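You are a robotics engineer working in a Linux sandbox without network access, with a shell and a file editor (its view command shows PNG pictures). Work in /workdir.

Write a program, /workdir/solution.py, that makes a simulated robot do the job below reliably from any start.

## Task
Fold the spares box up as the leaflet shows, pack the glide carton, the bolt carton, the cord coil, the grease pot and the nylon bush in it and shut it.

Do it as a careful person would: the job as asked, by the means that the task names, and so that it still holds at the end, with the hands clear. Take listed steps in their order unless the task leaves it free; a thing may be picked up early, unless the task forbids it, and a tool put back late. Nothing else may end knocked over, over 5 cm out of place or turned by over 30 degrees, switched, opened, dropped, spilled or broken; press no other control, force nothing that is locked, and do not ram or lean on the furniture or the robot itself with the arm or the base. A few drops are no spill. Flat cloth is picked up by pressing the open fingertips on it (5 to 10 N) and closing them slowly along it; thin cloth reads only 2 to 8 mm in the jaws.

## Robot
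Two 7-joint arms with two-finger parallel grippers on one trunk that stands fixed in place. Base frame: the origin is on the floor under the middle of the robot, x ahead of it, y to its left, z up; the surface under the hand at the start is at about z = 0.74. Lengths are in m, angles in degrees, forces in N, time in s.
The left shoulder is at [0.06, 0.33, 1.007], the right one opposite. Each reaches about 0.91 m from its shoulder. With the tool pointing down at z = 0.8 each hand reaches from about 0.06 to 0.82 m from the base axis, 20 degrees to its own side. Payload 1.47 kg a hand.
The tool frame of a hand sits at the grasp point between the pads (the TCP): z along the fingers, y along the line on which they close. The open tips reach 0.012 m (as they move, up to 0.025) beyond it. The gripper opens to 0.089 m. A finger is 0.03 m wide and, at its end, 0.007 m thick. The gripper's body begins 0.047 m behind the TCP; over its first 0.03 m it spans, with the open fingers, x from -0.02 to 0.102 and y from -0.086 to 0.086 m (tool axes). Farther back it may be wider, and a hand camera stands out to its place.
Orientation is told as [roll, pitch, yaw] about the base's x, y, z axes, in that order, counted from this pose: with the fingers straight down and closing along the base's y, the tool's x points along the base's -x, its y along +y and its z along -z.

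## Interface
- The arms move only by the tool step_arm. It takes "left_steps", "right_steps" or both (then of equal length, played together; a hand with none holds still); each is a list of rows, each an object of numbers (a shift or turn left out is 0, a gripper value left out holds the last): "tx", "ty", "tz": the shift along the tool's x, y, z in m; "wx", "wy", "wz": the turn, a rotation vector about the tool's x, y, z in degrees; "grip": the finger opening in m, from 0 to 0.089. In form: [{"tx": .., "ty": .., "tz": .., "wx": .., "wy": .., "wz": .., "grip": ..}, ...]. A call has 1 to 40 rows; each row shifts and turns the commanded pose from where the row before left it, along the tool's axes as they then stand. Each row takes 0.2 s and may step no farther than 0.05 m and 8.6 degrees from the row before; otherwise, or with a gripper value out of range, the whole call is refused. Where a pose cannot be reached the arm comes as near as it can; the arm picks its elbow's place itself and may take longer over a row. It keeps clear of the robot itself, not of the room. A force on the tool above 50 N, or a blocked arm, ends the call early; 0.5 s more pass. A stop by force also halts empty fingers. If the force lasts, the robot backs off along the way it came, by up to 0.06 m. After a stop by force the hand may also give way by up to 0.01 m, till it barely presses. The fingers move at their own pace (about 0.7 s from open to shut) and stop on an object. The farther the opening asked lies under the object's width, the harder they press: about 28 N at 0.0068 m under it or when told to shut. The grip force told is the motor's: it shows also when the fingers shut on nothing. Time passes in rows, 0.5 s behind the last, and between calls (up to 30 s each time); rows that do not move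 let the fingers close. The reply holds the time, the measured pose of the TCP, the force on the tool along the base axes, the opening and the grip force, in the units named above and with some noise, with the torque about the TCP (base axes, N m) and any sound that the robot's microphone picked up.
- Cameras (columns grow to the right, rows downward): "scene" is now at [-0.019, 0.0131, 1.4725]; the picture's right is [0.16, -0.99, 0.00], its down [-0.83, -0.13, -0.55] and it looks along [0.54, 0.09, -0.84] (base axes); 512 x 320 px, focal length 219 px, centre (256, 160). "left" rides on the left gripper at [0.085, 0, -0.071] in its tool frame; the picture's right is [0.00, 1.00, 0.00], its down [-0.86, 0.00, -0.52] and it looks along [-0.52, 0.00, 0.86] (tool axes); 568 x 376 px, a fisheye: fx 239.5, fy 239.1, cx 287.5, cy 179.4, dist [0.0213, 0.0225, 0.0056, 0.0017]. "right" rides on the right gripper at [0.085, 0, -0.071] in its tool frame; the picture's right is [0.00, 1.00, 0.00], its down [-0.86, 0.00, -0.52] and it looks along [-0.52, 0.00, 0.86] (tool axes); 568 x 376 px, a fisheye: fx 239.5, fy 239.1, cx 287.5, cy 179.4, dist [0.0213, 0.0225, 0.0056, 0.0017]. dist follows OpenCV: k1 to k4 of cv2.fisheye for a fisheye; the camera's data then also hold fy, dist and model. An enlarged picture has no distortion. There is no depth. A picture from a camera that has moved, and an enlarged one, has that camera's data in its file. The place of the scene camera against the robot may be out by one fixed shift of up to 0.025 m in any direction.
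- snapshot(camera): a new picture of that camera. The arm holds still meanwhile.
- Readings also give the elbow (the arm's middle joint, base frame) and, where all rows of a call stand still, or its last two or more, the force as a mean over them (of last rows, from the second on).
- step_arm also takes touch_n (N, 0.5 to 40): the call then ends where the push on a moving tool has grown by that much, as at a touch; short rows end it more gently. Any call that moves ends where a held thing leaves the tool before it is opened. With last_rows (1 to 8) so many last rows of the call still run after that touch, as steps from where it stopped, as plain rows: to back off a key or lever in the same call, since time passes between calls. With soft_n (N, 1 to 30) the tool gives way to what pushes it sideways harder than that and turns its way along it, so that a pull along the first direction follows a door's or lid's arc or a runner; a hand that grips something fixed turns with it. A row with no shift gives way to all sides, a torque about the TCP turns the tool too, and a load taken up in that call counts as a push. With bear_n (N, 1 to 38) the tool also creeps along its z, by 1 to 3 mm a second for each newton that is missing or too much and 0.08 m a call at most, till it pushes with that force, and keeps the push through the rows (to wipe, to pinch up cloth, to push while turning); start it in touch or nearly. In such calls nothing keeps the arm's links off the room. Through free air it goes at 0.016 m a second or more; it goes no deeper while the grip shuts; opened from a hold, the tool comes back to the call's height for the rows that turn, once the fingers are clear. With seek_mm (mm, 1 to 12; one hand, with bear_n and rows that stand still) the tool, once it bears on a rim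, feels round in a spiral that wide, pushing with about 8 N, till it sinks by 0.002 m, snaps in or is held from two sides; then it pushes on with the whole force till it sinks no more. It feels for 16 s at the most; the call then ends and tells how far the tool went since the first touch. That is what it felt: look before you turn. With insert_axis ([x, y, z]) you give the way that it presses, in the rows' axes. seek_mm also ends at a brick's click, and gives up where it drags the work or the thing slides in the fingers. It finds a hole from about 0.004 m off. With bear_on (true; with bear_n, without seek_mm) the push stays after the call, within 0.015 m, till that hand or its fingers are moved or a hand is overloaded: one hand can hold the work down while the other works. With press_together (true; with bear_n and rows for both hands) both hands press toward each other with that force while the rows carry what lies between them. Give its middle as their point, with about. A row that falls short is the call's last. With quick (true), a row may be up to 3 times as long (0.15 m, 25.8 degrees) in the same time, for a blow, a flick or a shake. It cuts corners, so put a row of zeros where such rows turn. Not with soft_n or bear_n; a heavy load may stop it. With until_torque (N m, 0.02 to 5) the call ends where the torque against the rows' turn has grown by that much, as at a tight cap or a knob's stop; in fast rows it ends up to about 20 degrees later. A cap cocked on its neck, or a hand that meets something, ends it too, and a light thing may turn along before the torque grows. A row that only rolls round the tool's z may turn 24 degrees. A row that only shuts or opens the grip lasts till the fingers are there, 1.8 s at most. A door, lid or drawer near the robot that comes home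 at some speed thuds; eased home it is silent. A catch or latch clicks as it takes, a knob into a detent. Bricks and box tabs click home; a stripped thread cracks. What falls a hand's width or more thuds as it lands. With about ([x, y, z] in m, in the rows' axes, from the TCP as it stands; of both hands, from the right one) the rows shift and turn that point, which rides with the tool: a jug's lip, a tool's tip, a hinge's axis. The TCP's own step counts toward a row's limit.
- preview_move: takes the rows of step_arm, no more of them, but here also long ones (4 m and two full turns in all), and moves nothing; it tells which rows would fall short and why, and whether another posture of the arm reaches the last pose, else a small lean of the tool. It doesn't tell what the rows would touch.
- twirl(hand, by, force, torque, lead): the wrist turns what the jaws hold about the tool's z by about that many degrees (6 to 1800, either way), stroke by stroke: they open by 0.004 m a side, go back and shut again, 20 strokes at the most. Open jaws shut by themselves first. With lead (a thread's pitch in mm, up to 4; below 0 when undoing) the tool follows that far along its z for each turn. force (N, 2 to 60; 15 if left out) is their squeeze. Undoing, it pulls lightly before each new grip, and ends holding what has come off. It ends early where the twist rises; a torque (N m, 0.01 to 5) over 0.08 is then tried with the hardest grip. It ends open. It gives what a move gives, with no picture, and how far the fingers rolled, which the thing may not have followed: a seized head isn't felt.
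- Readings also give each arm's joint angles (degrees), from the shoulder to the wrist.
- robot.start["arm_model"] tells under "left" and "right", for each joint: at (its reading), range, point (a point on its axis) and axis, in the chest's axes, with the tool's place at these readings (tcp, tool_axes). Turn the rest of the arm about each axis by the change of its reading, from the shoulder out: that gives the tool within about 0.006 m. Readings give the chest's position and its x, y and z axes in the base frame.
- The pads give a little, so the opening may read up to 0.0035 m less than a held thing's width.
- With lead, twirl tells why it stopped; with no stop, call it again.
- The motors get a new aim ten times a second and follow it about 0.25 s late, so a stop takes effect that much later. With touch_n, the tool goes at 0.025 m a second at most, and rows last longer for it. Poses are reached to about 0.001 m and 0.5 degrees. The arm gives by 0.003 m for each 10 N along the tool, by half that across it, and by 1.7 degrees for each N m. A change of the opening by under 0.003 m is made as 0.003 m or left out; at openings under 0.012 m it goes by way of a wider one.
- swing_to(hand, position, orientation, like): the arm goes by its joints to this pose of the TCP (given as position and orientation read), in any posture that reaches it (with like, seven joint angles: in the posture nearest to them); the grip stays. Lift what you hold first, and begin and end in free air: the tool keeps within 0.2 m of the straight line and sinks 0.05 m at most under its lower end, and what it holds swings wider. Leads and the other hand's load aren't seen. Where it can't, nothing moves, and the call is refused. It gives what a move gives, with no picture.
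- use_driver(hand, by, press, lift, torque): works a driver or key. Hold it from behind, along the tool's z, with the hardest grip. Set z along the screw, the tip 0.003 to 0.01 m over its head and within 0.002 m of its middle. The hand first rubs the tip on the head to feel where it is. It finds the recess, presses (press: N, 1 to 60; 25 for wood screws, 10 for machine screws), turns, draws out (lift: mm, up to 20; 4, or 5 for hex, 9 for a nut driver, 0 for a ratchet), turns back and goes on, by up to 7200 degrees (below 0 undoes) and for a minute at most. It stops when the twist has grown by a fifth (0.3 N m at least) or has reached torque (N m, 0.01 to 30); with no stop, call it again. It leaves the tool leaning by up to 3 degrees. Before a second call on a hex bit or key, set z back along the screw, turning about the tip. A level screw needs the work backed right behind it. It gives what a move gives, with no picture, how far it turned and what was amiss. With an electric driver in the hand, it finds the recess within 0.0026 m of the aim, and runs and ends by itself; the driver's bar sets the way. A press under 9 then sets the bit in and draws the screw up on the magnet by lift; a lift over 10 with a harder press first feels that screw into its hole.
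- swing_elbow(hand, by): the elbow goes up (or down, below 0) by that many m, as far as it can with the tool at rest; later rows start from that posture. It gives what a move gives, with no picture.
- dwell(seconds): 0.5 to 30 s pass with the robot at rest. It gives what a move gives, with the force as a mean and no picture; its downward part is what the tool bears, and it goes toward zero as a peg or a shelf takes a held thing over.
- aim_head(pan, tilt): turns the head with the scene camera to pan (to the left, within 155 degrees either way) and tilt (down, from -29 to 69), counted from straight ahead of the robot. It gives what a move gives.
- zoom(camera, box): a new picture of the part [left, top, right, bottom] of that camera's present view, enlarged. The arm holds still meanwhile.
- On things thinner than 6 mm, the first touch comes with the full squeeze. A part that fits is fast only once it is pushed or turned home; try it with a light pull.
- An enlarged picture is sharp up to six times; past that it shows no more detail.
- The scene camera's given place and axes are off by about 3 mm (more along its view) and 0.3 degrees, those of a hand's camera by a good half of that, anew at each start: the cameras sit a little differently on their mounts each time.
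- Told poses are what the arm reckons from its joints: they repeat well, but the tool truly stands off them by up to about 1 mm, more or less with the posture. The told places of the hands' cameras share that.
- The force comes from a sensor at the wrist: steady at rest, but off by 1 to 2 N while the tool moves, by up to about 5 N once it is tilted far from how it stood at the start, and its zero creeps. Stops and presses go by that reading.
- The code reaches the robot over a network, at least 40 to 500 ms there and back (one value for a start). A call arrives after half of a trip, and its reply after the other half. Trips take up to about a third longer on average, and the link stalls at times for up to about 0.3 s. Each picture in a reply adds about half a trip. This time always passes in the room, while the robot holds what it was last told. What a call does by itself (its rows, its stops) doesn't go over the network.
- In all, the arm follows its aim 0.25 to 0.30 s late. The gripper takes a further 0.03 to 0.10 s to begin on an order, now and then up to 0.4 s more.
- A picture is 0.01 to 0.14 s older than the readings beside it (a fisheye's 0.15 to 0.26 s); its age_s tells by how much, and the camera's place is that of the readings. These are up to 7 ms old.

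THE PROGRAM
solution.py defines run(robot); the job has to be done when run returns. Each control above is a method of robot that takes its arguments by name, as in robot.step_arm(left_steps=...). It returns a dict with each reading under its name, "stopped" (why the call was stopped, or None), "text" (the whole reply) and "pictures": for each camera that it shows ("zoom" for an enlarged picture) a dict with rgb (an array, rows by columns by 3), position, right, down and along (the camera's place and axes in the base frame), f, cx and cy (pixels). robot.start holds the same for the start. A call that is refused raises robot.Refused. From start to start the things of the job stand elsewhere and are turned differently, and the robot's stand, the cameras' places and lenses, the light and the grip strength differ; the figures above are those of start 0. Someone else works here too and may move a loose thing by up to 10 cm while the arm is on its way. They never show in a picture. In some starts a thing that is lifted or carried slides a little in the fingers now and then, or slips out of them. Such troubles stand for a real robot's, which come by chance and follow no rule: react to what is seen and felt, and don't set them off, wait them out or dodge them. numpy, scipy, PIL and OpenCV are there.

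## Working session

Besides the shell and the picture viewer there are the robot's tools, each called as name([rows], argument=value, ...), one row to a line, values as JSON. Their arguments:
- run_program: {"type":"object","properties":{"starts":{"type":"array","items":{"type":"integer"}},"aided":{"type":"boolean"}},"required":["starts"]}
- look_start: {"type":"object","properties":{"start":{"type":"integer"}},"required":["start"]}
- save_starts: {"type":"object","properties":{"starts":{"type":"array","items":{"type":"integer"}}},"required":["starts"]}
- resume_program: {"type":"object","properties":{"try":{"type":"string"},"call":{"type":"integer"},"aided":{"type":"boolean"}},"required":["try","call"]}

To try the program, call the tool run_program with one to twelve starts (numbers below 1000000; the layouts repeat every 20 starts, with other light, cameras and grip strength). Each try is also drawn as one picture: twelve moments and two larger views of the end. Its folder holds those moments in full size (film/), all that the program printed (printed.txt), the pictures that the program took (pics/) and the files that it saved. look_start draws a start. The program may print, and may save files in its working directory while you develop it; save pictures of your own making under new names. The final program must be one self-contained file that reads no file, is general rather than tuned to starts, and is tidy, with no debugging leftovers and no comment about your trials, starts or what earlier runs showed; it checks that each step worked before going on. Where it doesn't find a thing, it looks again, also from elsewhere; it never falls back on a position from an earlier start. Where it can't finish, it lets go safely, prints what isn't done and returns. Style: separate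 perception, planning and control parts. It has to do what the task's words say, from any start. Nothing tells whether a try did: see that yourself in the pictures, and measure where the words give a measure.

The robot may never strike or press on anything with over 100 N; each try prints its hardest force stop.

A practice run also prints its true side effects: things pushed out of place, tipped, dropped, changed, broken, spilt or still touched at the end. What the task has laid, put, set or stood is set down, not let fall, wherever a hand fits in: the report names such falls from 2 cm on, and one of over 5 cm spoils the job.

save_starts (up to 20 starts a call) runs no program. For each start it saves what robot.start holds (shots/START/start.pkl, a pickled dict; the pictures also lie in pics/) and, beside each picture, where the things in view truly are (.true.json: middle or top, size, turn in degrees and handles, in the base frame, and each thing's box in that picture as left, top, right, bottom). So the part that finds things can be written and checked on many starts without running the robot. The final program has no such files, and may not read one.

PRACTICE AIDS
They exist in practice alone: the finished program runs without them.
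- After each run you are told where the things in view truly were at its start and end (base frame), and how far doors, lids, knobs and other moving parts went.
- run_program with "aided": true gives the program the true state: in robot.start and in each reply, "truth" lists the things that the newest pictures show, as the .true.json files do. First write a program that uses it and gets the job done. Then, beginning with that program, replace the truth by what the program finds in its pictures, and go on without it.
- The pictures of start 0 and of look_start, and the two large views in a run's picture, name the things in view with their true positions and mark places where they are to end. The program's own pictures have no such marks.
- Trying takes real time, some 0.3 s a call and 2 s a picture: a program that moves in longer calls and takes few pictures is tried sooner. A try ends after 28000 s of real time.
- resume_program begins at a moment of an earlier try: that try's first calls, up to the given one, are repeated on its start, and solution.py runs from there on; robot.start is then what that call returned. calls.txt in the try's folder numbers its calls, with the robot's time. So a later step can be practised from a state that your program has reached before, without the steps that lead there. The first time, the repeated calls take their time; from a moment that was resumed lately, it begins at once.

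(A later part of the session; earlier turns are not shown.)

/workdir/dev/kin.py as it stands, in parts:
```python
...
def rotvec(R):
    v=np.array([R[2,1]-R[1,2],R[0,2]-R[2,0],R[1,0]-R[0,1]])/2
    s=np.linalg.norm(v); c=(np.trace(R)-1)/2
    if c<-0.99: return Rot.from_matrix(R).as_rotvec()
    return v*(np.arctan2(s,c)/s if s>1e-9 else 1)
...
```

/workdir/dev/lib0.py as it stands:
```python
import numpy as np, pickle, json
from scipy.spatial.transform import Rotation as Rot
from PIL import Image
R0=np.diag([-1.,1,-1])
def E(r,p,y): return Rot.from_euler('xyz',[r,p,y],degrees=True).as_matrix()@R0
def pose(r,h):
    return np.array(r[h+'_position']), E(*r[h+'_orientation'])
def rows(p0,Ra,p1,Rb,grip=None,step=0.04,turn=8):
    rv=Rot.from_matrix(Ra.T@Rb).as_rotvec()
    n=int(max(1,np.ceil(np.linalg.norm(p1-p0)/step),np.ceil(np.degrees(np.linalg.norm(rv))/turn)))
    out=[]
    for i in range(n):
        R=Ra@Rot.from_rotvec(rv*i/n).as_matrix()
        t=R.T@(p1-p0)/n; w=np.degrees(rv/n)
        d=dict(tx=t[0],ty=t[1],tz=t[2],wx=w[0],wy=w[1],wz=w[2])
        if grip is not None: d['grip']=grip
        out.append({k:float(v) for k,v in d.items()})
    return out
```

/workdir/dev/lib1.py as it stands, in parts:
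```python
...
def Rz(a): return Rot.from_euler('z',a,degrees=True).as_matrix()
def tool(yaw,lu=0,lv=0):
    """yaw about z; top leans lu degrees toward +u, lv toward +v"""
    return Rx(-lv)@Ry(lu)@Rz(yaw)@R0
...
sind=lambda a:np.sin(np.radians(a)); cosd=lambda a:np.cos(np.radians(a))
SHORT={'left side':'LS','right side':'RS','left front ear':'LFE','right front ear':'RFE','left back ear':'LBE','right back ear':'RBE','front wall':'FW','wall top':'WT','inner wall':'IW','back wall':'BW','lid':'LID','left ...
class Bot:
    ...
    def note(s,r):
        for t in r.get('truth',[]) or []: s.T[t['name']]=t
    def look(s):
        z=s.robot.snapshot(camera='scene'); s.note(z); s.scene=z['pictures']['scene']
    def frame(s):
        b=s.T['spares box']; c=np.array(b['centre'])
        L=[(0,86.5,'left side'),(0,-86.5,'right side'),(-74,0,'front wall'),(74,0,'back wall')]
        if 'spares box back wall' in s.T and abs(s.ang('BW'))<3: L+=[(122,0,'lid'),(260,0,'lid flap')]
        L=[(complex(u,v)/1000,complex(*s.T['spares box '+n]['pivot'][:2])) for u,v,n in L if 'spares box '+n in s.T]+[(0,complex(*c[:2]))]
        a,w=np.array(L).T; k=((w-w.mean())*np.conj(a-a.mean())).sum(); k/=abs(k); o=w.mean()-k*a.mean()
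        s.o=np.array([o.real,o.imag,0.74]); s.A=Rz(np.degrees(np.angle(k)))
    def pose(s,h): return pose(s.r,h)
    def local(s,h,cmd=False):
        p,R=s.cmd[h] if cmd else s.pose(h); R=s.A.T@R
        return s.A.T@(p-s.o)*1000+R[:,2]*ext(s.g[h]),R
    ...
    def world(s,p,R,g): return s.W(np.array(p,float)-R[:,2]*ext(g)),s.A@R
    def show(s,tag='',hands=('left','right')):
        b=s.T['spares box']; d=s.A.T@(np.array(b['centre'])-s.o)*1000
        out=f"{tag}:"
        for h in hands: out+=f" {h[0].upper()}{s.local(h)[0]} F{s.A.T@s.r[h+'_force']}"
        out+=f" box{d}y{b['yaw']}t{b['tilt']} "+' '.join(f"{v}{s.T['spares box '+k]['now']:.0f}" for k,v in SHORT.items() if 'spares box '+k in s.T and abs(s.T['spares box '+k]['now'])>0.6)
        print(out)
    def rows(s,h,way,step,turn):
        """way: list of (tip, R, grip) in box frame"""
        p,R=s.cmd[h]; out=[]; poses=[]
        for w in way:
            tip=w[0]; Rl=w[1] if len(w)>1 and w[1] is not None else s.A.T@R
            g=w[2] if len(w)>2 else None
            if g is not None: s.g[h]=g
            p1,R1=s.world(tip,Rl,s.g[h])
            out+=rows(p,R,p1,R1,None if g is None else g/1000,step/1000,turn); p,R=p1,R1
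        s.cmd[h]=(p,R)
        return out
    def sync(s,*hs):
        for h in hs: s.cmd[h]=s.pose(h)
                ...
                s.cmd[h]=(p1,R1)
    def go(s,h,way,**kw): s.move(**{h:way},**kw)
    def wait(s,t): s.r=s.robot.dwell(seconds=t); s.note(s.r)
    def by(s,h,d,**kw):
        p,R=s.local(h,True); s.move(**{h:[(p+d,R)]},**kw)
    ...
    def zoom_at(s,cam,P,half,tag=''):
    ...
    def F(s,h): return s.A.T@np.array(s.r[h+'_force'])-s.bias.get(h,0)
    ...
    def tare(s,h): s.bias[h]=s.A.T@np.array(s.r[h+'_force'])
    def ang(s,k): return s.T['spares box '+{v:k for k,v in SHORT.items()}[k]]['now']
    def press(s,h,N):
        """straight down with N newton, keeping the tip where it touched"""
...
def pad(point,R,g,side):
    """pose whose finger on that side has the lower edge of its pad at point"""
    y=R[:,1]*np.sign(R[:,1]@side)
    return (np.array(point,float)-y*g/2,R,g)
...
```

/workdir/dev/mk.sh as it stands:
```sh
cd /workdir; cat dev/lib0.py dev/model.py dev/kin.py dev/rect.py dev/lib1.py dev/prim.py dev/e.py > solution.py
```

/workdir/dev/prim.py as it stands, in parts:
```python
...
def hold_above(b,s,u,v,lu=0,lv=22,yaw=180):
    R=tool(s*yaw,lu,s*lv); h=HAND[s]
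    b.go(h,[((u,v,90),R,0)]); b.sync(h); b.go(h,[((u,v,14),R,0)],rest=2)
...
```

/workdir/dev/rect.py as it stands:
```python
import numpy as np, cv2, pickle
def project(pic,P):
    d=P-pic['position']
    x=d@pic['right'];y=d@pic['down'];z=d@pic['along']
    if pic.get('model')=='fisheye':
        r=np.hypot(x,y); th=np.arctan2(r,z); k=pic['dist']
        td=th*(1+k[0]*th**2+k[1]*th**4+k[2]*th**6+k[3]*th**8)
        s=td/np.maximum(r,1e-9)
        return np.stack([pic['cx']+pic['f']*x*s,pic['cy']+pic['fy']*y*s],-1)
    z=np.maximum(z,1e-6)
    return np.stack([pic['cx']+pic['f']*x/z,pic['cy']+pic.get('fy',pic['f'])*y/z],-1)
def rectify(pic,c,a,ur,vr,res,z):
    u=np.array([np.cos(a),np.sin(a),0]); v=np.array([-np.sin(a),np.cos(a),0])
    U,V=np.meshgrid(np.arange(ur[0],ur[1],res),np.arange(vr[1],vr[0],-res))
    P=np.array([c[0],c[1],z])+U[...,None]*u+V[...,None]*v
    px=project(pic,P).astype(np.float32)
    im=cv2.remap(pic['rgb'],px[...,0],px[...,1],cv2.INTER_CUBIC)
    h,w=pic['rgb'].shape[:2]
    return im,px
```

```bash
cd /workdir; d=$(ls -d runs/* | tail -1); head -c 2600 $d/printed.txt
```

```text
in: L[  0.4 111.8   4.3] F[-0.3 10.6  0. ] R[  0.9 -15.5   3.2] F[-2.2 -4.6 25.1] box[ 0.  -0.4  1. ]y-91.0t0 
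lift: L[ 0.6 98.9 35.9] F[-0.5  8.3  2.2] box[ 0.  -0.4  1. ]y-91.0t0 LS43
rel: L[ -0.1 116.8   5.6] F[ 0.2 -0.1 -0.2] box[ 1.  -0.4  1. ]y-91.0t0 LS17
over: L[ 0.3 48.7 33.6] F[-1.4  2.   2.4] R[  1.  -15.5   3.2] F[-2.2 -4.1 24.7] box[ 1.  -0.4  1. ]y-91.0t0 LS132
done: L[ -0.1  88.4 102.4] F[ 0.5 -0.1 -0.3] R[  1.2 -15.3   3.2] F[-1.6 -3.7 24.4] box[1.  0.6 1. ]y-91.0t0 LS79
  ! right [-1.3 -2.2 -6.4] 0.7
in: L[-0.5 15.5  3.9] F[-5.3  0.8 26.1] R[   0.1 -112.4    2.4] F[ -2.4 -11.1   5. ] box[-0.   0.2  1. ]y-91.0t0 LS79
lift: R[   0.9 -101.2   32.5] F[-0.5 -9.2  2.2] box[1.  1.2 1. ]y-91.0t0 LS79 RS39
rel: R[  -0.3 -116.9    6.1] F[-0.1  0.1  0. ] box[1.  1.2 1. ]y-91.0t0 LS79 RS15
over: L[ 0.3 16.2  3.8] F[-4.2  1.3 25.5] R[  0.6 -48.3  34.5] F[-0.2 -2.3  2.7] box[1.  1.2 1. ]y-90.0t0 LS79 RS131
done: L[ 0.7 16.2  3.8] F[-3.4  1.3 25. ] R[ -0.3 -88.1 102.1] F[0.1 0.1 0.1] box[1.  1.2 1. ]y-91.0t0 LS79 RS78
pinch: R[-56.6 -80.6  22.5] F[-1.5 -1.  -0.2] box[0.6 0.4 1. ]y-91.0t0 LS79 RS90 RFE159
0.0141 0.5
ear: R[-70.3 -69.9  90.4] F[-0.   0.1 -0.2] box[0.6 0.4 1. ]y-91.0t0 LS79 RS78 RFE94
pinch: R[ 56.5 -82.4  22. ] F[ 1.7 -1.6 -0.2] box[ 0.6 -0.6  1. ]y-91.0t0 LS79 RS89 RFE94 RBE162
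0.0124 1.0
ear: R[ 71.2 -70.7  89.9] F[-0.1 -0.2 -0.1] box[0.6 0.4 1. ]y-91.0t0 LS79 RS78 RFE94 RBE96
pinch: L[-56.1  80.3  22.3] F[-0.3 -0.  -0.5] box[ 0.  -0.4  1. ]y-90.0t0 LS89 RS78 LFE159 RFE94 RBE96
0.0145 0.7
ear: L[-70.8  70.7  90.4] F[-0.1 -0.  -0.3] box[ 0.  -0.4  1. ]y-90.0t0 LS79 RS78 LFE94 RFE94 RBE96
pinch: L[55.2 81.5 22.6] F[ 0.2  0.  -0.3] box[ 0.  -0.4  1. ]y-90.0t0 LS89 RS78 LFE94 RFE94 LBE163 RBE96
0.0128 0.5
ear: L[70.4 70.1 91.2] F[ 0.1 -0.5 -0.4] box[ 0.  -0.4  1. ]y-90.0t0 LS79 RS78 LFE94 RFE94 LBE96 RBE96
  ! right [-1.1 -1.2 -4.4] 0.5
end: L[-38.6 119.  130.6] F[ 0.  -0.3 -0.2] R[ -0.2 -20.2  79.8] F[0.1 0.2 0.2] box[-1.  -2.4  1. ]y-90.0t0 LS79 RS78 LFE94 RFE94 LBE96 RBE96
```

```bash
cd /workdir; cat >> dev/prim.py <<'E'
def push_to(b,h,d,N,k=1.8):
    for i in range(5):
        f=-b.F(h)@d
        if abs(f-N)<1.0: break
        b.by(h,d*np.clip((N-f)/k,-5,5),rest=2)
def front_lift(b):
    W,H='left','right'; g=40; R=tool(270,-6); out=-U
    b.go(W,[((-120,60,140),tool(225),g),pad((-182,0,90),R,g,out)]); b.sync(W)
    Rh=tool(-270,20)
    b.go(H,[((20,0,110),tool(-225,10),0),((20,0,90),Rh,0)]); b.sync(H); b.go(H,[((20,0,14),Rh,0)],rest=2)
    b.go(W,[pad((-182,0,7),R,g,out)],rest=2); b.tare(W)
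    b.by(W,[0,0,-10],step=1.5,touch_n=2)
    b.press(H,24); b.frame(); b.show('down')
    b.by(W,[10,0,-0.3],step=2,rest=2); push_to(b,W,U,6.5); b.show('in')
    p0=b.local(W,True)[0]
    def at(t):
        r=np.interp(t,[55,90],[99.5,86])
        return (p0+[99.5-r*cosd(t)-np.interp(t,[55,90],[0,5]),0,r*sind(t)],R)
    for lo in (0,20,40,60):
        b.go(W,[at(t) for t in np.arange(lo+2,lo+20.1,2)],rest=2); b.show('lift',[W])
    b.go(W,[at(t) for t in (85,90)],rest=2); b.show('up',[W])
    b.by(W,[10,0,0],step=3,rest=2); b.show('more',[W]); b.wait(3)
    b.by(W,[-70,0,0],step=10); b.by(W,[0,0,30]); b.show('rel',[W])
def front_roll(b):
    W='left'
    def at(c,tau,g):
        R=tool(270,-tau); y=R[:,1]*np.sign(R[:,1]@U)
        return (np.array([c[0],0,c[1]])-y*(g/2+3.1),R,float(g))
    A=lambda t:at((-74-80*cosd(t)-4.5*sind(t),1.4+80*sind(t)-4.5*cosd(t)),20,44)
    def B(t):
        h=np.interp(t,[0,90],[-74,-67]); r=np.interp(t,[0,90],[33,29]); n=np.interp(t,[0,45,90,135,180],[4.5,3.6,2.4,3.6,4.5])
        c=(h+r*sind(t)-n*cosd(t),49.4+r*cosd(t)+n*sind(t)); tau=np.interp(t,[100,160],[20,0])
        g=(c[0]+75.4)/cosd(tau)-3.1+np.interp(t,[80,110],[8,1])
        return at(c,tau,44 if t<=80 else max(g,10))
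    b.go(W,[at((-165,115),20,44),at((-165,50),20,44)]); b.sync(W)
    b.go(W,[A(t) for t in np.arange(40,91,10)],step=8,rest=2); b.show('A',[W])
    for lo in range(0,180,30):
        b.go(W,[B(t) for t in np.arange(lo+10,lo+31,10)],step=4,rest=2); b.show(f'B{lo+30}',[W]); print(b.r['left_grip_width'],b.r['left_gripper_force'])
        if lo in (60,120): b.zoom_at('left',(-70,40,40),110)
    p,R=b.local(W,True)
    b.go(W,[(p,R,0)],rest=4); b.show('squeeze',[W]); print(b.r['left_grip_width'],b.r['left_gripper_force'])
    b.go(W,[(p,R,30)],rest=4); b.show('open',[W])
E
cat > dev/e.py <<'E'
def run(robot):
    b=Bot(robot); b.look(); b.frame()
    front_lift(b); front_roll(b)
E
sh dev/mk.sh
```

```text
(no output)
```

resume_program(try="017_start12", call=89, aided=true)

```text
start 12: the program ran to its end; ended at 356 s after 37 calls; force stops 0; side effects: spares box is still touched; picture: runs/018_start12/film.png
truly, at the start (base frame, m): spares box middle [0.454, 0.195, 0.741], turned -91.0 degrees; glide carton middle [0.504, -0.051, 0.759], turned -92.0 degrees; spares box inside top [0.455, 0.195, 0.743], turned -91.0 degrees; bolt carton middle [0.501, -0.144, 0.759], turned -92.0 degrees; cord coil middle [0.588, -0.099, 0.758], turned -92.0 degrees; grease pot middle [0.419, -0.048, 0.759], turned -92.0 degrees; nylon bush middle [0.416, -0.138, 0.759], turned -92.0 degrees; spares board middle [0.503, -0.096, 0.744], turned -92.0 degrees; spares box front wall middle [0.355, 0.197, 0.741], turned to -0.0 degrees (shut 90.0, open 0.0); spares box wall top middle [0.328, 0.197, 0.741], turned to -0.0 degrees (shut 90.0, open 0.0); spares box right side middle [0.452, 0.085, 0.741], turned to 0.0 degrees (shut 90.0, open 0.0);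 spares box left side middle [0.455, 0.306, 0.741], turned to 0.0 degrees (shut 90.0, open 0.0); spares box inner wall middle [0.301, 0.197, 0.741], turned to -0.0 degrees (shut 90.0, open 0.0); spares box right front ear middle [0.352, 0.086, 0.741], turned to -0.0 degrees (shut 90.0, open 0.0); spares box back wall middle [0.552, 0.194, 0.741], turned to -0.0 degrees (shut 90.0, open 0.0); spares box left front ear middle [0.355, 0.307, 0.741], turned to -0.0 degrees (shut 90.0, open 0.0)
truly, at the end (base frame, m): spares box middle [0.453, 0.193, 0.741], turned -91.0 degrees; glide carton middle [0.504, -0.051, 0.759], turned -92.0 degrees; spares box inside top [0.454, 0.193, 0.743], turned -91.0 degrees; bolt carton middle [0.501, -0.144, 0.759], turned -92.0 degrees; cord coil middle [0.588, -0.099, 0.758], turned -92.0 degrees; grease pot middle [0.419, -0.048, 0.759], turned -92.0 degrees; nylon bush middle [0.416, -0.138, 0.759], turned -92.0 degrees; spares box front wall middle [0.354, 0.194, 0.742], turned to 0.6 degrees (shut 90.0, open 0.0); spares box left front ear middle [0.384, 0.256, 0.771], turned to 93.7 degrees (shut 90.0, open 0.0); spares box right front ear middle [0.383, 0.131, 0.771], turned to 93.7 degrees (shut 90.0, open 0.0); spares box wall top middle [0.327, 0.194, 0.742], turned to 1.2 degrees (shut 90.0, open 0.0); spares box right back ear middle [0.52, 0.127, 0.77], turned to 95.6 degrees (shut 90.0, open 0.0); spares box back wall middle [0.551, 0.192, 0.741], turned to 0.0 degrees (shut 90.0, open 0.0); spares box left back ear middle [0.521, 0.257, 0.77], turned to 96.0 degrees (shut 90.0, open 0.0); spares box inner wall middle [0.3, 0.194, 0.743], turned to 1.1 degrees (shut 90.0, open 0.0); spares box right side middle [0.452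, 0.102, 0.765], turned to 78.3 degrees (shut 90.0, open 0.0)
truly, parts that move: spares box front wall turns from 90 (shut) to 0 (open) degrees: -0 at the start, -0 to 3 on the way, 0.6 at the end; spares box wall top turns from 90 (shut) to 0 (open) degrees: -0 at the start, -0.1 to 1.5 on the way, 1.2 at the end; spares box right side turns from 90 (shut) to 0 (open) degrees: 0 at the start, 0 to 131.4 on the way, 78.3 at the end; spares box left side turns from 90 (shut) to 0 (open) degrees: 0 at the start, 0 to 132.9 on the way, 79.3 at the end; spares box inner wall turns from 90 (shut) to 0 (open) degrees: -0 at the start, -0 to 1.2 on the way, 1.1 at the end; spares box right front ear turns from 90 (shut) to 0 (open) degrees: -0 at the start, -0 to 159.3 on the way, 93.7 at the end; spares box back wall turns from 90 (shut) to 0 (open) degrees: -0 at the start, -0 to 0.1 on the way, 0 at the end; spares box left front ear turns from 90 (shut) to 0 (open) degrees: -0 at the start, -0 to 159.2 on the way, 93.7 at the end
 0.1  7.4] 18.3
down: L[-162.9   -1.3    1.3] F[ 0.  -0.2 -0.4] R[19.8 -1.1  2.9] F[-0.2 -0.8 22. ] box[-0.4 -0.4  1. ]y-90.0t0 LS79 RS78 LFE94 RFE94 LBE96 RBE96
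in: L[-154.2   -1.     1.1] F[-5.7  0.4  3.4] R[19.9 -1.1  2.9] F[ 0.1 -0.6 21.7] box[-0.4 -0.4  1. ]y-90.0t0 LS79 RS78 LFE94 RFE94 LBE96 RBE96
  # stopped in row 3 (left hand): the held thing left the tool; the commanded pose is now the measured one
  ! left [ -6.5   0.4 -24.6] 0.5
lift: L[-153.5   -0.9   10.4] F[-0.6 -0.2 -0.8] box[1.6 0.6 1. ]y-91.0t0 LS79 RS78 LFE94 RFE94 LBE96 RBE96 FW3 WT2 IW1
lift: L[-130.    -1.    64.8] F[-0.3 -0.2 -0.6] box[1.6 0.6 1. ]y-91.0t0 LS79 RS78 LFE94 RFE94 LBE96 RBE96 WT1 IW1
lift: L[-103.3   -0.9   85.7] F[-0.2 -0.2 -0.2] box[1.6 0.6 1. ]y-91.0t0 LS79 RS78 LFE94 RFE94 LBE96 RBE96 WT1 IW1
lift: L[-73.  -1.  89.] F[ 0.1 -0.2  0. ] box[1.6 0.6 1. ]y-91.0t0 LS79 RS78 LFE94 RFE94 LBE96 RBE96 WT1 IW1
up: L[-59.   -0.2  86.8] F[-0.1 -0.4 -0.5] box[1.6 0.6 1. ]y-91.0t0 LS79 RS78 LFE94 RFE94 LBE96 RBE96 WT1 IW1
more: L[-48.7  -0.9  86.8] F[-0.3 -0.5 -0.2] box[1.6 0.6 1. ]y-91.0t0 LS79 RS78 LFE94 RFE94 LBE96 RBE96 WT1 IW1
rel: L[-118.8   -0.7  116.2] F[ 0.3 -0.3 -0.3] box[1.6 0.6 1. ]y-91.0t0 LS79 RS78 LFE94 RFE94 LBE96 RBE96 WT1 IW1
  # left hand out of reach, approached as far as the arm can: row 4 (row 4: the arm would meet the robot's body; short by 0.028 m and 0.0 degrees)
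  ! left [-0.4 -0.5 27.1] 0.1
A: L[-101.1    1.    71.8] F[ 0.2 -0.5 -0.4] box[1.6 0.6 1. ]y-91.0t0 LS79 RS78 LFE94 RFE94 LBE96 RBE96 WT1 IW1
B30: L[-82.2   1.3  69.5] F[ 0.2 -0.3 -0.3] box[1.6 0.6 1. ]y-91.0t0 LS79 RS78 LFE94 RFE94 LBE96 RBE96 WT1 IW1
0.0441 0.1
B60: L[-67.4   0.9  58. ] F[-0.2 -0.4  0. ] box[1.6 0.6 1. ]y-91.0t0 LS79 RS78 LFE94 RFE94 LBE96 RBE96 WT1 IW1
0.0441 0.0
B90: L[-59.7   0.8  42.8] F[ 0.1 -0.4 -0.3] box[1.6 0.6 1. ]y-91.0t0 LS79 RS78 LFE94 RFE94 LBE96 RBE96 WT1 IW1
0.0441 0.0
B120: L[-58.8   0.3  32.6] F[ 0.2 -0.5 -0.3] box[1.6 0.6 1. ]y-91.0t0 LS79 RS78 LFE94 RFE94 LBE96 RBE96 WT1 IW1
0.0336 0.0
B150: L[-63.3   1.1  25.3] F[ 0.4 -0.4 -0.1] box[1.6 0.6 1. ]y-91.0t0 LS79 RS78 LFE94 RFE94 LBE96 RBE96 WT1 IW1
0.0235 0.0
B180: L[-70.    0.7  19.8] F[-0.1 -0.5 -0.4] box[1.6 0.6 1. ]y-91.0t0 LS79 RS78 LFE94 RFE94 LBE96 RBE96 WT1 IW1
0.0105 0.1
squeeze: L[-70.    0.6  20.2] F[ 0.  -0.3 -0.3] box[1.6 0.6 1. ]y-91.0t0 LS79 RS78 LFE94 RFE94 LBE96 RBE96 WT1 IW1
0.0 22.8
open: L[-70.1   0.7  20.1] F[ 0.  -0.4 -0.4] box[1.6 0.6 1. ]y-91.0t0 LS79 RS78 LFE94 RFE94 LBE96 RBE96 WT1 IW1
```

```bash
cd /workdir; head -c 900 runs/018_start12/printed.txt; echo; head -16 runs/018_start12/calls.txt | tr '\n' ';'
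```

```text
  # right hand out of reach, approached as far as the arm can: row 11 (row 11: the arm is stretched; short by 0.002 m and 3.0 degrees)
  ! right [-3.1  0.1  7.4] 18.3
down: L[-162.9   -1.3    1.3] F[ 0.  -0.2 -0.4] R[19.8 -1.1  2.9] F[-0.2 -0.8 22. ] box[-0.4 -0.4  1. ]y-90.0t0 LS79 RS78 LFE94 RFE94 LBE96 RBE96
in: L[-154.2   -1.     1.1] F[-5.7  0.4  3.4] R[19.9 -1.1  2.9] F[ 0.1 -0.6 21.7] box[-0.4 -0.4  1. ]y-90.0t0 LS79 RS78 LFE94 RFE94 LBE96 RBE96
  # stopped in row 3 (left hand): the held thing left the tool; the commanded pose is now the measured one
  ! left [ -6.5   0.4 -24.6] 0.5
lift: L[-153.5   -0.9   10.4] F[-0.6 -0.2 -0.8] box[1.6 0.6 1. ]y-91.0t0 LS79 RS78 LFE94 RFE94 LBE96 RBE96 FW3 WT2 IW1
lift: L[-130.    -1.    64.8] F[-0.3 -0.2 -0.6] box[1.6 0.6 1. ]y-91.0t0 LS79 RS78 LFE94 RFE94 LBE96 RBE96 WT1 IW1
lift: L[-103.3   -0.9   85.7] F[-0.2 -0.2 -0.2] box[1.6 0.6 1. ]y-91.
1 6.7 s step_arm;2 7.0 s snapshot;3 8.6 s step_arm;4 10.4 s step_arm;5 12.0 s step_arm;6 13.8 s step_arm;7 15.9 s step_arm;8 18.5 s step_arm;9 19.9 s step_arm;10 21.3 s step_arm;11 22.7 s step_arm;12 24.2 s step_arm;13 25.6 s step_arm;14 27.0 s step_arm;15 28.4 s step_arm;16 31.1 s step_arm;
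```

View /workdir/runs/018_start12/film.png

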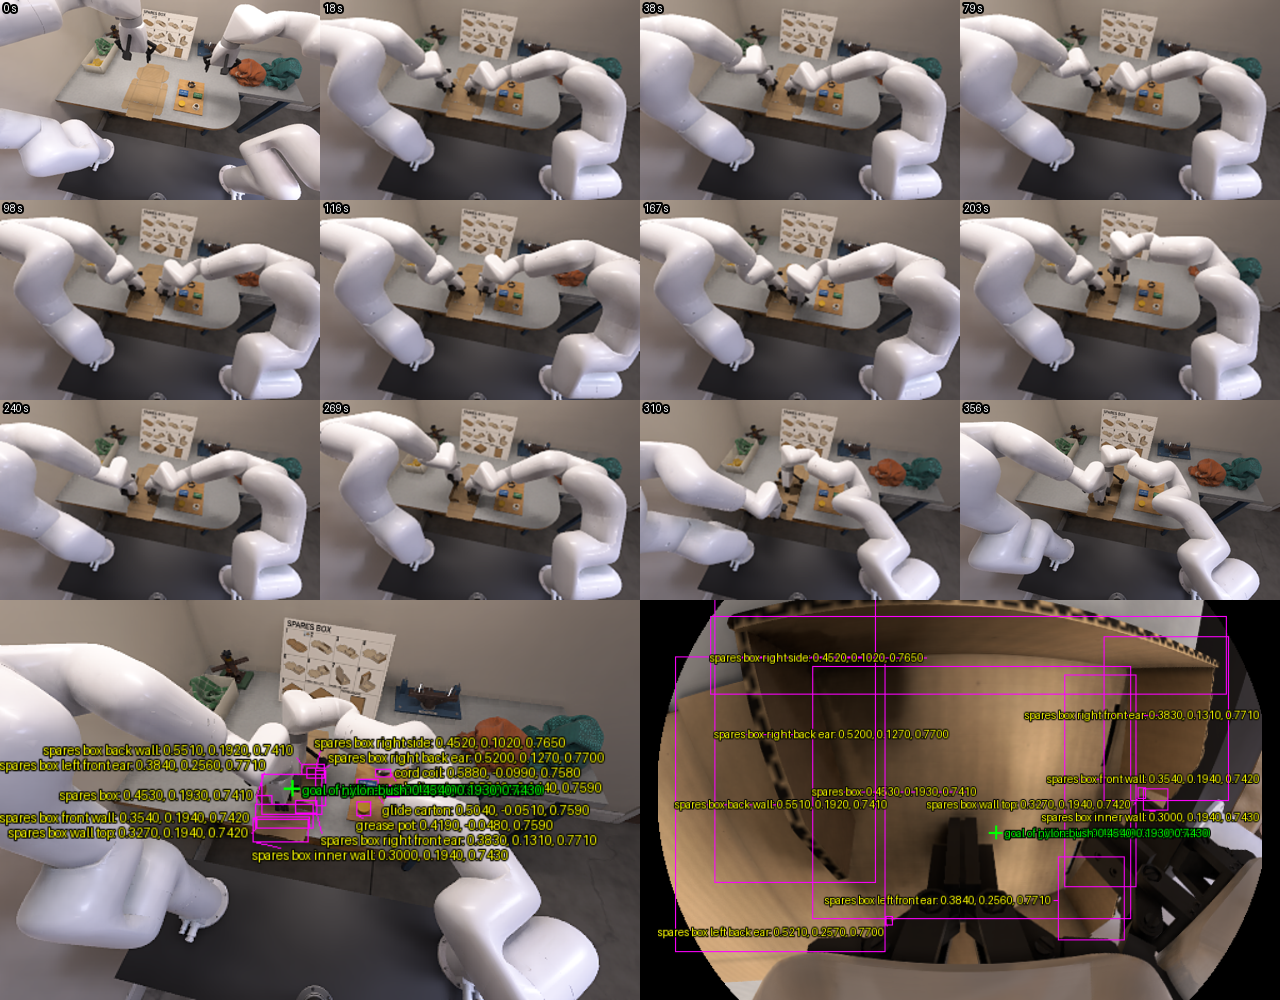

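```bash
cd /workdir
python3 - <<'E'
s=open('dev/lib1.py').read()
a=s.index('    def rows(s,h'); e=s.index('    def go(s,h')
s=s[:a]+'''    def expand(s,h,way,step,turn):
        p,R=s.cmd[h]; out=[]
        for w in way:
            Rl=w[1] if len(w)>1 and w[1] is not None else s.A.T@R
            g=w[2] if len(w)>2 else None
            if g is not None: s.g[h]=g
            p1,R1=s.world(w[0],Rl,s.g[h]); rv=rotvec(R.T@R1)
            n=int(max(1,np.ceil(np.linalg.norm(p1-p)*1000/step),np.ceil(np.degrees(np.linalg.norm(rv))/turn)))
            out+=[(p+(p1-p)*i/n,R@Rot.from_rotvec(rv*i/n).as_matrix(),g) for i in range(1,n+1)]; p,R=p1,R1
        return out
    def sync(s,*hs):
        for h in hs: s.cmd[h]=s.pose(h)
    def send(s,paths,**kw):
        st={}
        for h,path in paths.items():
            p,R=s.cmd[h]; st[h+'_steps']=[]
            for p1,R1,g in path:
                t=R.T@(p1-p); w=np.degrees(rotvec(R.T@R1)); t*=min(1,0.049/max(np.linalg.norm(t),1e-9)); w*=min(1,8.5/max(np.linalg.norm(w),1e-9))
                d=dict(zip(('tx','ty','tz','wx','wy','wz'),map(float,np.r_[t,w]))) if np.linalg.norm(t)>1e-7 or np.linalg.norm(w)>1e-5 else {}
                if g is not None: d['grip']=float(g)/1000
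                st[h+'_steps'].append(d); p,R=p+R@t,R@Rot.from_rotvec(np.radians(w)).as_matrix()
            s.cmd[h]=(p,R)
        s.r=s.robot.step_arm(**st,**kw); s.note(s.r)
        extra=[l for l in s.r['text'].split('\\n') if not l.startswith(('clock','left_','right_','chest','head','left joints','right joints'))]
        if extra and 'touch_n' not in kw: print('  #',' '.join(extra)[:200])
    def move(s,left=None,right=None,step=40,turn=8,rest=0,**kw):
        import re
        rw={h:s.expand(h,w,step,turn) for h,w in (('left',left),('right',right)) if w}
        n=max(map(len,rw.values()))+rest
        for h in rw: rw[h]=rw[h]+[rw[h][-1][:2]+(None,)]*(n-len(rw[h]))
        i=0
        while i<n:
            idle={h:s.cmd[h] for h in s.cmd if h not in rw}
            s.send({h:w[i:i+40] for h,w in rw.items()},**kw)
            if not s.r['stopped']: i+=40; continue
            why=s.r['stopped']; txt=s.r['text']; s.sync('left','right')
            for h,c in idle.items():
                if np.linalg.norm(c[0]-s.cmd[h][0])>0.002: print('  ~ idle',h,s.A.T@(c[0]-s.cmd[h][0])*1000,s.F(h))
                s.cmd[h]=c
            if 'left the tool' not in txt: break
            i+=int(re.search(r'stopped in row (\\d+)',txt).group(1))-1 or 1
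        for h in rw:
            p1,R1=s.pose(h); e=(p1-s.cmd[h][0])*1000
            ea=np.degrees(np.linalg.norm(rotvec(R1@s.cmd[h][1].T)))
            if np.linalg.norm(e)>3+np.linalg.norm(s.r[h+'_force'])/1.0 or ea>6:
                if 'touch_n' not in kw: print('  !',h,s.A.T@e,round(ea,1))
                s.cmd[h]=(p1,R1)
'''+s[e:]
s=s.replace("""        print(out)""","""        if getattr(s,'only',None): out=out[:out.index(' box')]+f" box{d[:2]}y{b['yaw']:.0f}t{b['tilt']} "+' '.join(f"{k}{s.ang(k):.0f}" for k in s.only if 'spares box '+{v:k for k,v in SHORT.items()}[k] in s.T)
        print(out)""")
open('dev/lib1.py','w').write(s)
s=open('dev/prim.py').read()
a=s.index('def front_lift')
s=s[:a]+'''def carry(b,x,y,heading,v=90):
    h='left'; R=tool(180)
    b.go(h,[((0,v+3,100),R,40)]); b.sync(h); b.go(h,[((0,v+2,16),R,40)],step=20)
    b.go(h,[((0,v-3,16),R,0)],rest=3)
    o,A=b.o,b.A; b.o=np.array([x,y,0.74]); b.A=Rz(heading)
    b.go(h,[((0,v-3,16),R,0)],step=10,turn=3,rest=2)
    b.go(h,[((0,v,16),R,30)],rest=2); b.go(h,[((0,v,100),R,30)]); b.show('carried',[h])
def front_lift(b):
    W,H='left','right'; g=40; R=tool(270,-9); out=-U
    b.go(W,[((-120,60,140),tool(225),g),pad((-182,0,90),R,g,out)]); b.sync(W)
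    hold_above(b,-1,30,-16)
    b.go(W,[pad((-182,0,7),R,g,out)],rest=2); b.tare(W)
    b.by(W,[0,0,-8],step=1.5,touch_n=2)
    b.press(H,24); b.frame(); b.show('down')
    b.by(W,[10,0,0],step=2,rest=2); push_to(b,W,U,6.5); b.show('in')
    p0=b.local(W,True)[0]
    def at(t):
        r=np.interp(t,[55,90],[99.5,86])
        return (p0+[99.5-r*cosd(t)-np.interp(t,[55,90],[0,5]),0,r*sind(t)],R)
    for lo in (0,20,40,60):
        b.go(W,[at(t) for t in np.arange(lo+2,lo+20.1,2)],rest=2); b.show('lift',[W])
    b.go(W,[at(t) for t in (85,90)],rest=2); b.show('up',[W])
    b.by(W,[10,0,0],step=3,rest=2); b.show('more',[W]); b.wait(3)
    b.by(W,[-70,0,0],step=10); b.by(W,[0,0,30]); b.show('rel')
def front_roll(b):
    W='left'
    def at(c,tau,g):
        R=tool(270,-tau); y=R[:,1]*np.sign(R[:,1]@U)
        return (np.array([c[0],0,c[1]])-y*(g/2+3.1),R,float(g))
    A=lambda t:at((-74-80*cosd(t)-4.5*sind(t),1.4+80*sind(t)-4.5*cosd(t)),np.interp(t,[40,90],[10,20]),np.interp(t,[40,90],[20,44]))
    def B(t):
        h=np.interp(t,[0,90],[-74,-67]); r=np.interp(t,[0,90],[33,29]); n=np.interp(t,[0,45,90,135,180],[4.5,3.6,2.4,3.6,4.5])
        c=(h+r*sind(t)-n*cosd(t),49.4+r*cosd(t)+n*sind(t)); tau=np.interp(t,[100,160],[20,0])
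        g=(c[0]+75.4)/cosd(tau)-3.1+np.interp(t,[80,110],[8,1])
        return at(c,tau,44 if t<=80 else max(g,10))
    b.go(W,[at((-160,115),10,20),at((-160,50),10,20)]); b.sync(W)
    b.go(W,[A(t) for t in np.arange(40,91,10)],step=8,rest=2); b.show('A',[W])
    for lo in range(0,180,30):
        b.go(W,[B(t) for t in np.arange(lo+10,lo+31,10)],step=4,rest=2); b.show(f'B{lo+30}',[W])
    p,R=b.local(W,True)
    b.go(W,[(p,R,0)],rest=4); b.show('squeeze',[W]); print(b.r['left_grip_width'],b.r['left_gripper_force'])
    b.go(W,[(p,R,30)],rest=4); b.show('open',[W])
'''
open('dev/prim.py','w').write(s)
E
cat > dev/e.py <<'E'
def run(robot):
    b=Bot(robot); b.look(); b.frame(); b.only='LS RS LFE RFE FW WT IW'.split()
    b.go('right',[((0,-120,130),None)])
    carry(b,0.50,0.185,0); b.frame()
    front_lift(b); front_roll(b)
E
sh dev/mk.sh
```

```text
(no output)
```

resume_program(try="017_start12", call=89, aided=true)

```text
start 12: the program ran to its end; ended at 366 s after 43 calls; force stops 0; side effects: spares box is still touched; picture: runs/019_start12/film.png
truly, at the start (base frame, m): spares box middle [0.454, 0.195, 0.741], turned -91.0 degrees; glide carton middle [0.504, -0.051, 0.759], turned -92.0 degrees; spares box inside top [0.455, 0.195, 0.743], turned -91.0 degrees; bolt carton middle [0.501, -0.144, 0.759], turned -92.0 degrees; cord coil middle [0.588, -0.099, 0.758], turned -92.0 degrees; grease pot middle [0.419, -0.048, 0.759], turned -92.0 degrees; nylon bush middle [0.416, -0.138, 0.759], turned -92.0 degrees; spares board middle [0.503, -0.096, 0.744], turned -92.0 degrees; spares box front wall middle [0.355, 0.197, 0.741], turned to -0.0 degrees (shut 90.0, open 0.0); spares box wall top middle [0.328, 0.197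, 0.741], turned to -0.0 degrees (shut 90.0, open 0.0); spares box right side middle [0.452, 0.085, 0.741], turned to 0.0 degrees (shut 90.0, open 0.0); spares box left side middle [0.455, 0.306, 0.741], turned to 0.0 degrees (shut 90.0, open 0.0); spares box inner wall middle [0.301, 0.197, 0.741], turned to -0.0 degrees (shut 90.0, open 0.0); spares box right front ear middle [0.352, 0.086, 0.741], turned to -0.0 degrees (shut 90.0, open 0.0); spares box back wall middle [0.552, 0.194, 0.741], turned to -0.0 degrees (shut 90.0, open 0.0); spares box left front ear middle [0.355, 0.307, 0.741], turned to -0.0 degrees (shut 90.0, open 0.0)
truly, at the end (base frame, m): spares box middle [0.501, 0.187, 0.741], turned -90.0 degrees; glide carton middle [0.504, -0.051, 0.759], turned -92.0 degrees; spares box inside top [0.503, 0.187, 0.743], turned -90.0 degrees; bolt carton middle [0.501, -0.144, 0.759], turned -92.0 degrees; cord coil middle [0.588, -0.099, 0.758], turned -92.0 degrees; grease pot middle [0.419, -0.048, 0.759], turned -92.0 degrees; nylon bush middle [0.416, -0.138, 0.759], turned -92.0 degrees; spares box front wall middle [0.403, 0.187, 0.742], turned to 0.1 degrees (shut 90.0, open 0.0); spares box right back ear middle [0.569, 0.122, 0.77], turned to 95.6 degrees (shut 90.0, open 0.0); spares box right front ear middle [0.432, 0.124, 0.771], turned to 93.7 degrees (shut 90.0, open 0.0); spares box left front ear middle [0.432, 0.249, 0.771], turned to 93.7 degrees (shut 90.0, open 0.0); spares box wall top middle [0.376, 0.187, 0.742], turned to 0.3 degrees (shut 90.0, open 0.0); spares box right side middle [0.501, 0.096, 0.765], turned to 78.1 degrees (shut 90.0, open 0.0); spares box back wall middle [0.599, 0.187, 0.741], turned to 0.1 degrees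 (shut 90.0, open 0.0); spares box inner wall middle [0.349, 0.187, 0.742], turned to 0.3 degrees (shut 90.0, open 0.0); spares box left back ear middle [0.569, 0.252, 0.77], turned to 96.0 degrees (shut 90.0, open 0.0)
truly, parts that move: spares box front wall turns from 90 (shut) to 0 (open) degrees: -0 at the start, -0 to 0.2 on the way, 0.1 at the end; spares box wall top turns from 90 (shut) to 0 (open) degrees: -0 at the start, -0 to 0.3 on the way, 0.3 at the end; spares box right side turns from 90 (shut) to 0 (open) degrees: 0 at the start, 0 to 78.4 on the way, 78.1 at the end; spares box left side turns from 90 (shut) to 0 (open) degrees: 0 at the start, 0 to 89.8 on the way, 79.3 at the end; spares box inner wall turns from 90 (shut) to 0 (open) degrees: -0 at the start, -0 to 0.3 on the way, 0.3 at the end; spares box right front ear turns from 90 (shut) to 0 (open) degrees: -0 at the start, -0 to 93.7 on the way, 93.7 at the end; spares box back wall turns from 90 (shut) to 0 (open) degrees: -0 at the start, -0 to 0.1 on the way, 0.1 at the end; spares box left front ear turns from 90 (shut) to 0 (open) degrees: -0 at the start, -0 to 93.7 on the way, 93.7 at the end
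carried: L[  0.1  89.  100.2] F[-0.2 -0.2 -0.3] box[0. 1.]y-90t0 LS79 RS78 LFE94 RFE94 FW0 WT-0
down: L[-163.4   -0.9    4.9] F[-0.  -0.3 -0.4] R[ 29.8 -16.5   3.1] F[-2.2 -2.  22.8] box[0.4 0.4]y-90t0 LS79 RS78 LFE94 RFE94 FW0 WT-0 IW-0
in: L[-154.1   -0.7    5. ] F[-6.1 -0.8  4.6] R[ 29.9 -16.4   3.1] F[-1.9 -1.9 22.4] box[0.4 0.4]y-90t0 LS79 RS78 LFE94 RFE94 FW-0 WT-0 IW-0
lift: L[-145.7   -1.2   38.8] F[-0.1 -0.2 -0.4] box[0.4 0.4]y-90t0 LS79 RS78 LFE94 RFE94 FW0 WT0 IW0
lift: L[-128.6   -1.3   69. ] F[-0.2 -0.3 -0.4] box[0.4 0.4]y-90t0 LS79 RS78 LFE94 RFE94 FW0 WT0 IW0
lift: L[-102.4   -0.8   89. ] F[-0.1 -0.4 -0.3] box[0.4 0.4]y-90t0 LS79 RS78 LFE94 RFE94 FW0 WT0 IW0
lift: L[-71.5  -0.6  93.4] F[ 0.3 -0.6 -0.1] box[0.4 0.4]y-90t0 LS79 RS78 LFE94 RFE94 FW0 WT0 IW0
up: L[-57.2  -0.6  90.7] F[ 0.2 -0.2 -0.3] box[0.4 0.4]y-90t0 LS79 RS78 LFE94 RFE94 FW0 WT0 IW0
more: L[-47.1  -1.4  90.6] F[-0.1 -0.4 -0.3] box[0.4 0.4]y-90t0 LS79 RS78 LFE94 RFE94 FW0 WT0 IW0
rel: L[-117.5   -1.2  121.3] F[-0.  -0.1  0. ] R[ 30.3 -16.2   3.1] F[-0.7 -1.1 22.2] box[0.4 0.4]y-90t0 LS79 RS78 LFE94 RFE94 FW0 WT0 IW0
A: L[-101.8   -0.3   72.1] F[ 0.3 -0.3 -0.4] box[0.4 0.4]y-90t0 LS79 RS78 LFE94 RFE94 FW0 WT0 IW0
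B30: L[-82.4   0.2  69.6] F[ 0.1 -0.4 -0.6] box[0.4 0.4]y-90t0 LS79 RS78 LFE94 RFE94 FW0 WT0 IW0
B60: L[-67.7   0.1  58.5] F[ 0.2 -0.5  0. ] box[0.4 0.4]y-90t0 LS79 RS78 LFE94 RFE94 FW0 WT0 IW0
B90: L[-60.2   0.3  43.6] F[-0.  -0.3 -0.3] box[0.4 0.4]y-90t0 LS79 RS78 LFE94 RFE94 FW0 WT0 IW0
B120: L[-58.8   0.1  32.9] F[ 0.2 -0.7 -0.2] box[0.4 0.4]y-90t0 LS79 RS78 LFE94 RFE94 FW0 WT0 IW0
B150: L[-63.7   0.2  25.9] F[-0.  -0.3 -0.4] box[0.4 0.4]y-90t0 LS79 RS78 LFE94 RFE94 FW0 WT0 IW0
B180: L[-70.3   0.3  20.1] F[-0.1 -0.2  0. ] box[0.4 0.4]y-90t0 LS79 RS78 LFE94 RFE94 FW0 WT0 IW0
squeeze: L[-70.6   0.3  20.7] F[-0.1 -0.2  0. ] box[0.4 0.4]y-90t0 LS79 RS78 LFE94 RFE94 FW0 WT0 IW0
0.0 20.3
open: L[-70.2   0.2  20.2] F[-0.  -0.3 -0.2] box[0.4 0.4]y-90t0 LS79 RS78 LFE94 RFE94 FW0 WT0 IW0
```

```bash
cd /workdir; d=$(ls -d runs/* | tail -1); head -c -1400 $d/printed.txt
```

```text
carried: L[  0.1  89.  100.2] F[-0.2 -0.2 -0.3] box[0. 1.]y-90t0 LS79 RS78 LFE94 RFE94 FW0 WT-0
down: L[-163.4   -0.9    4.9] F[-0.  -0.3 -0.4] R[ 29.8 -16.5   3.1] F[-2.2 -2.  22.8] box[0.4 0.4]y-90t0 LS79 RS78 LFE94 RFE94 FW0 WT-0 IW-0
in: L[-154.1   -0.7    5. ] F[-6.1 -0.8  4.6] R[ 29.9 -16.4   3.1] F[-1.9 -1.9 22.4] box[0.4 0.4]y-90t0 LS79 RS78 LFE94 RFE94 FW-0 WT-0 IW-0
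lift: L[-145.7   -1.2   38.8] F[-0.1 -0.2 -0.4] box[0.4 0.4]y-90t0 LS79 RS78 LFE94 RFE94 FW0 WT0 IW0
lift: L[-128.6   -1.3   69. ] F[-0.2 -0.3 -0.4] box[0.4 0.4]y-90t0 LS79 RS78 LFE94 RFE94 FW0 WT0 IW0
lift: L[-102.4   -0.8  
```

```bash
cd /workdir; sed -n '90,104p' runs/019_start12/calls.txt | tr '\n' ';'; cat > dev/e.py <<'E'
def run(robot):
    b=Bot(robot); b.look(); b.frame(); b.only='FW WT IW'.split()
    W,H='left','right'; g=40; out=-U
    b.go(W,[((-120,60,140),tool(225),g),pad((-182,0,90),tool(270,-6),g,out)]); b.sync(W)
    hold_above(b,-1,30,-16); b.press(H,24); b.frame()
    for tau,g,N in ((6,50,8),(6,50,10),(3,70,10),(6,50,13)):
        R=tool(270,-tau)
        b.go(W,[pad((-182,0,20),R,g,out),pad((-182,0,7),R,g,out)],rest=2); b.tare(W)
        b.by(W,[0,0,-8],step=1.5,touch_n=2); b.go(H,[b.local(H,True)],rest=1); b.show('down')
        b.by(W,[10,0,0],step=2,rest=2); push_to(b,W,U,N); b.show('in',[W])
        p0=b.local(W,True)[0]
        at=lambda t:(p0+[99.5-99.5*cosd(t),0,99.5*sind(t)],R)
        for t in (1,2,4,8,14):
            b.go(W,[at(t)],step=2,rest=2); b.show(f'l{t}',[W])
        if b.ang('FW')>4: break
E
sh dev/mk.sh
```

```text
90 277.5 s snapshot;91 279.1 s step_arm;92 281.1 s step_arm;93 283.1 s step_arm;94 284.7 s step_arm;95 286.9 s step_arm;96 288.4 s step_arm;97 290.6 s step_arm;98 294.0 s step_arm;99 295.6 s step_arm;100 297.2 s step_arm;101 299.1 s step_arm;102 301.1 s step_arm;103 303.7 s step_arm;104 305.1 s step_arm;
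```

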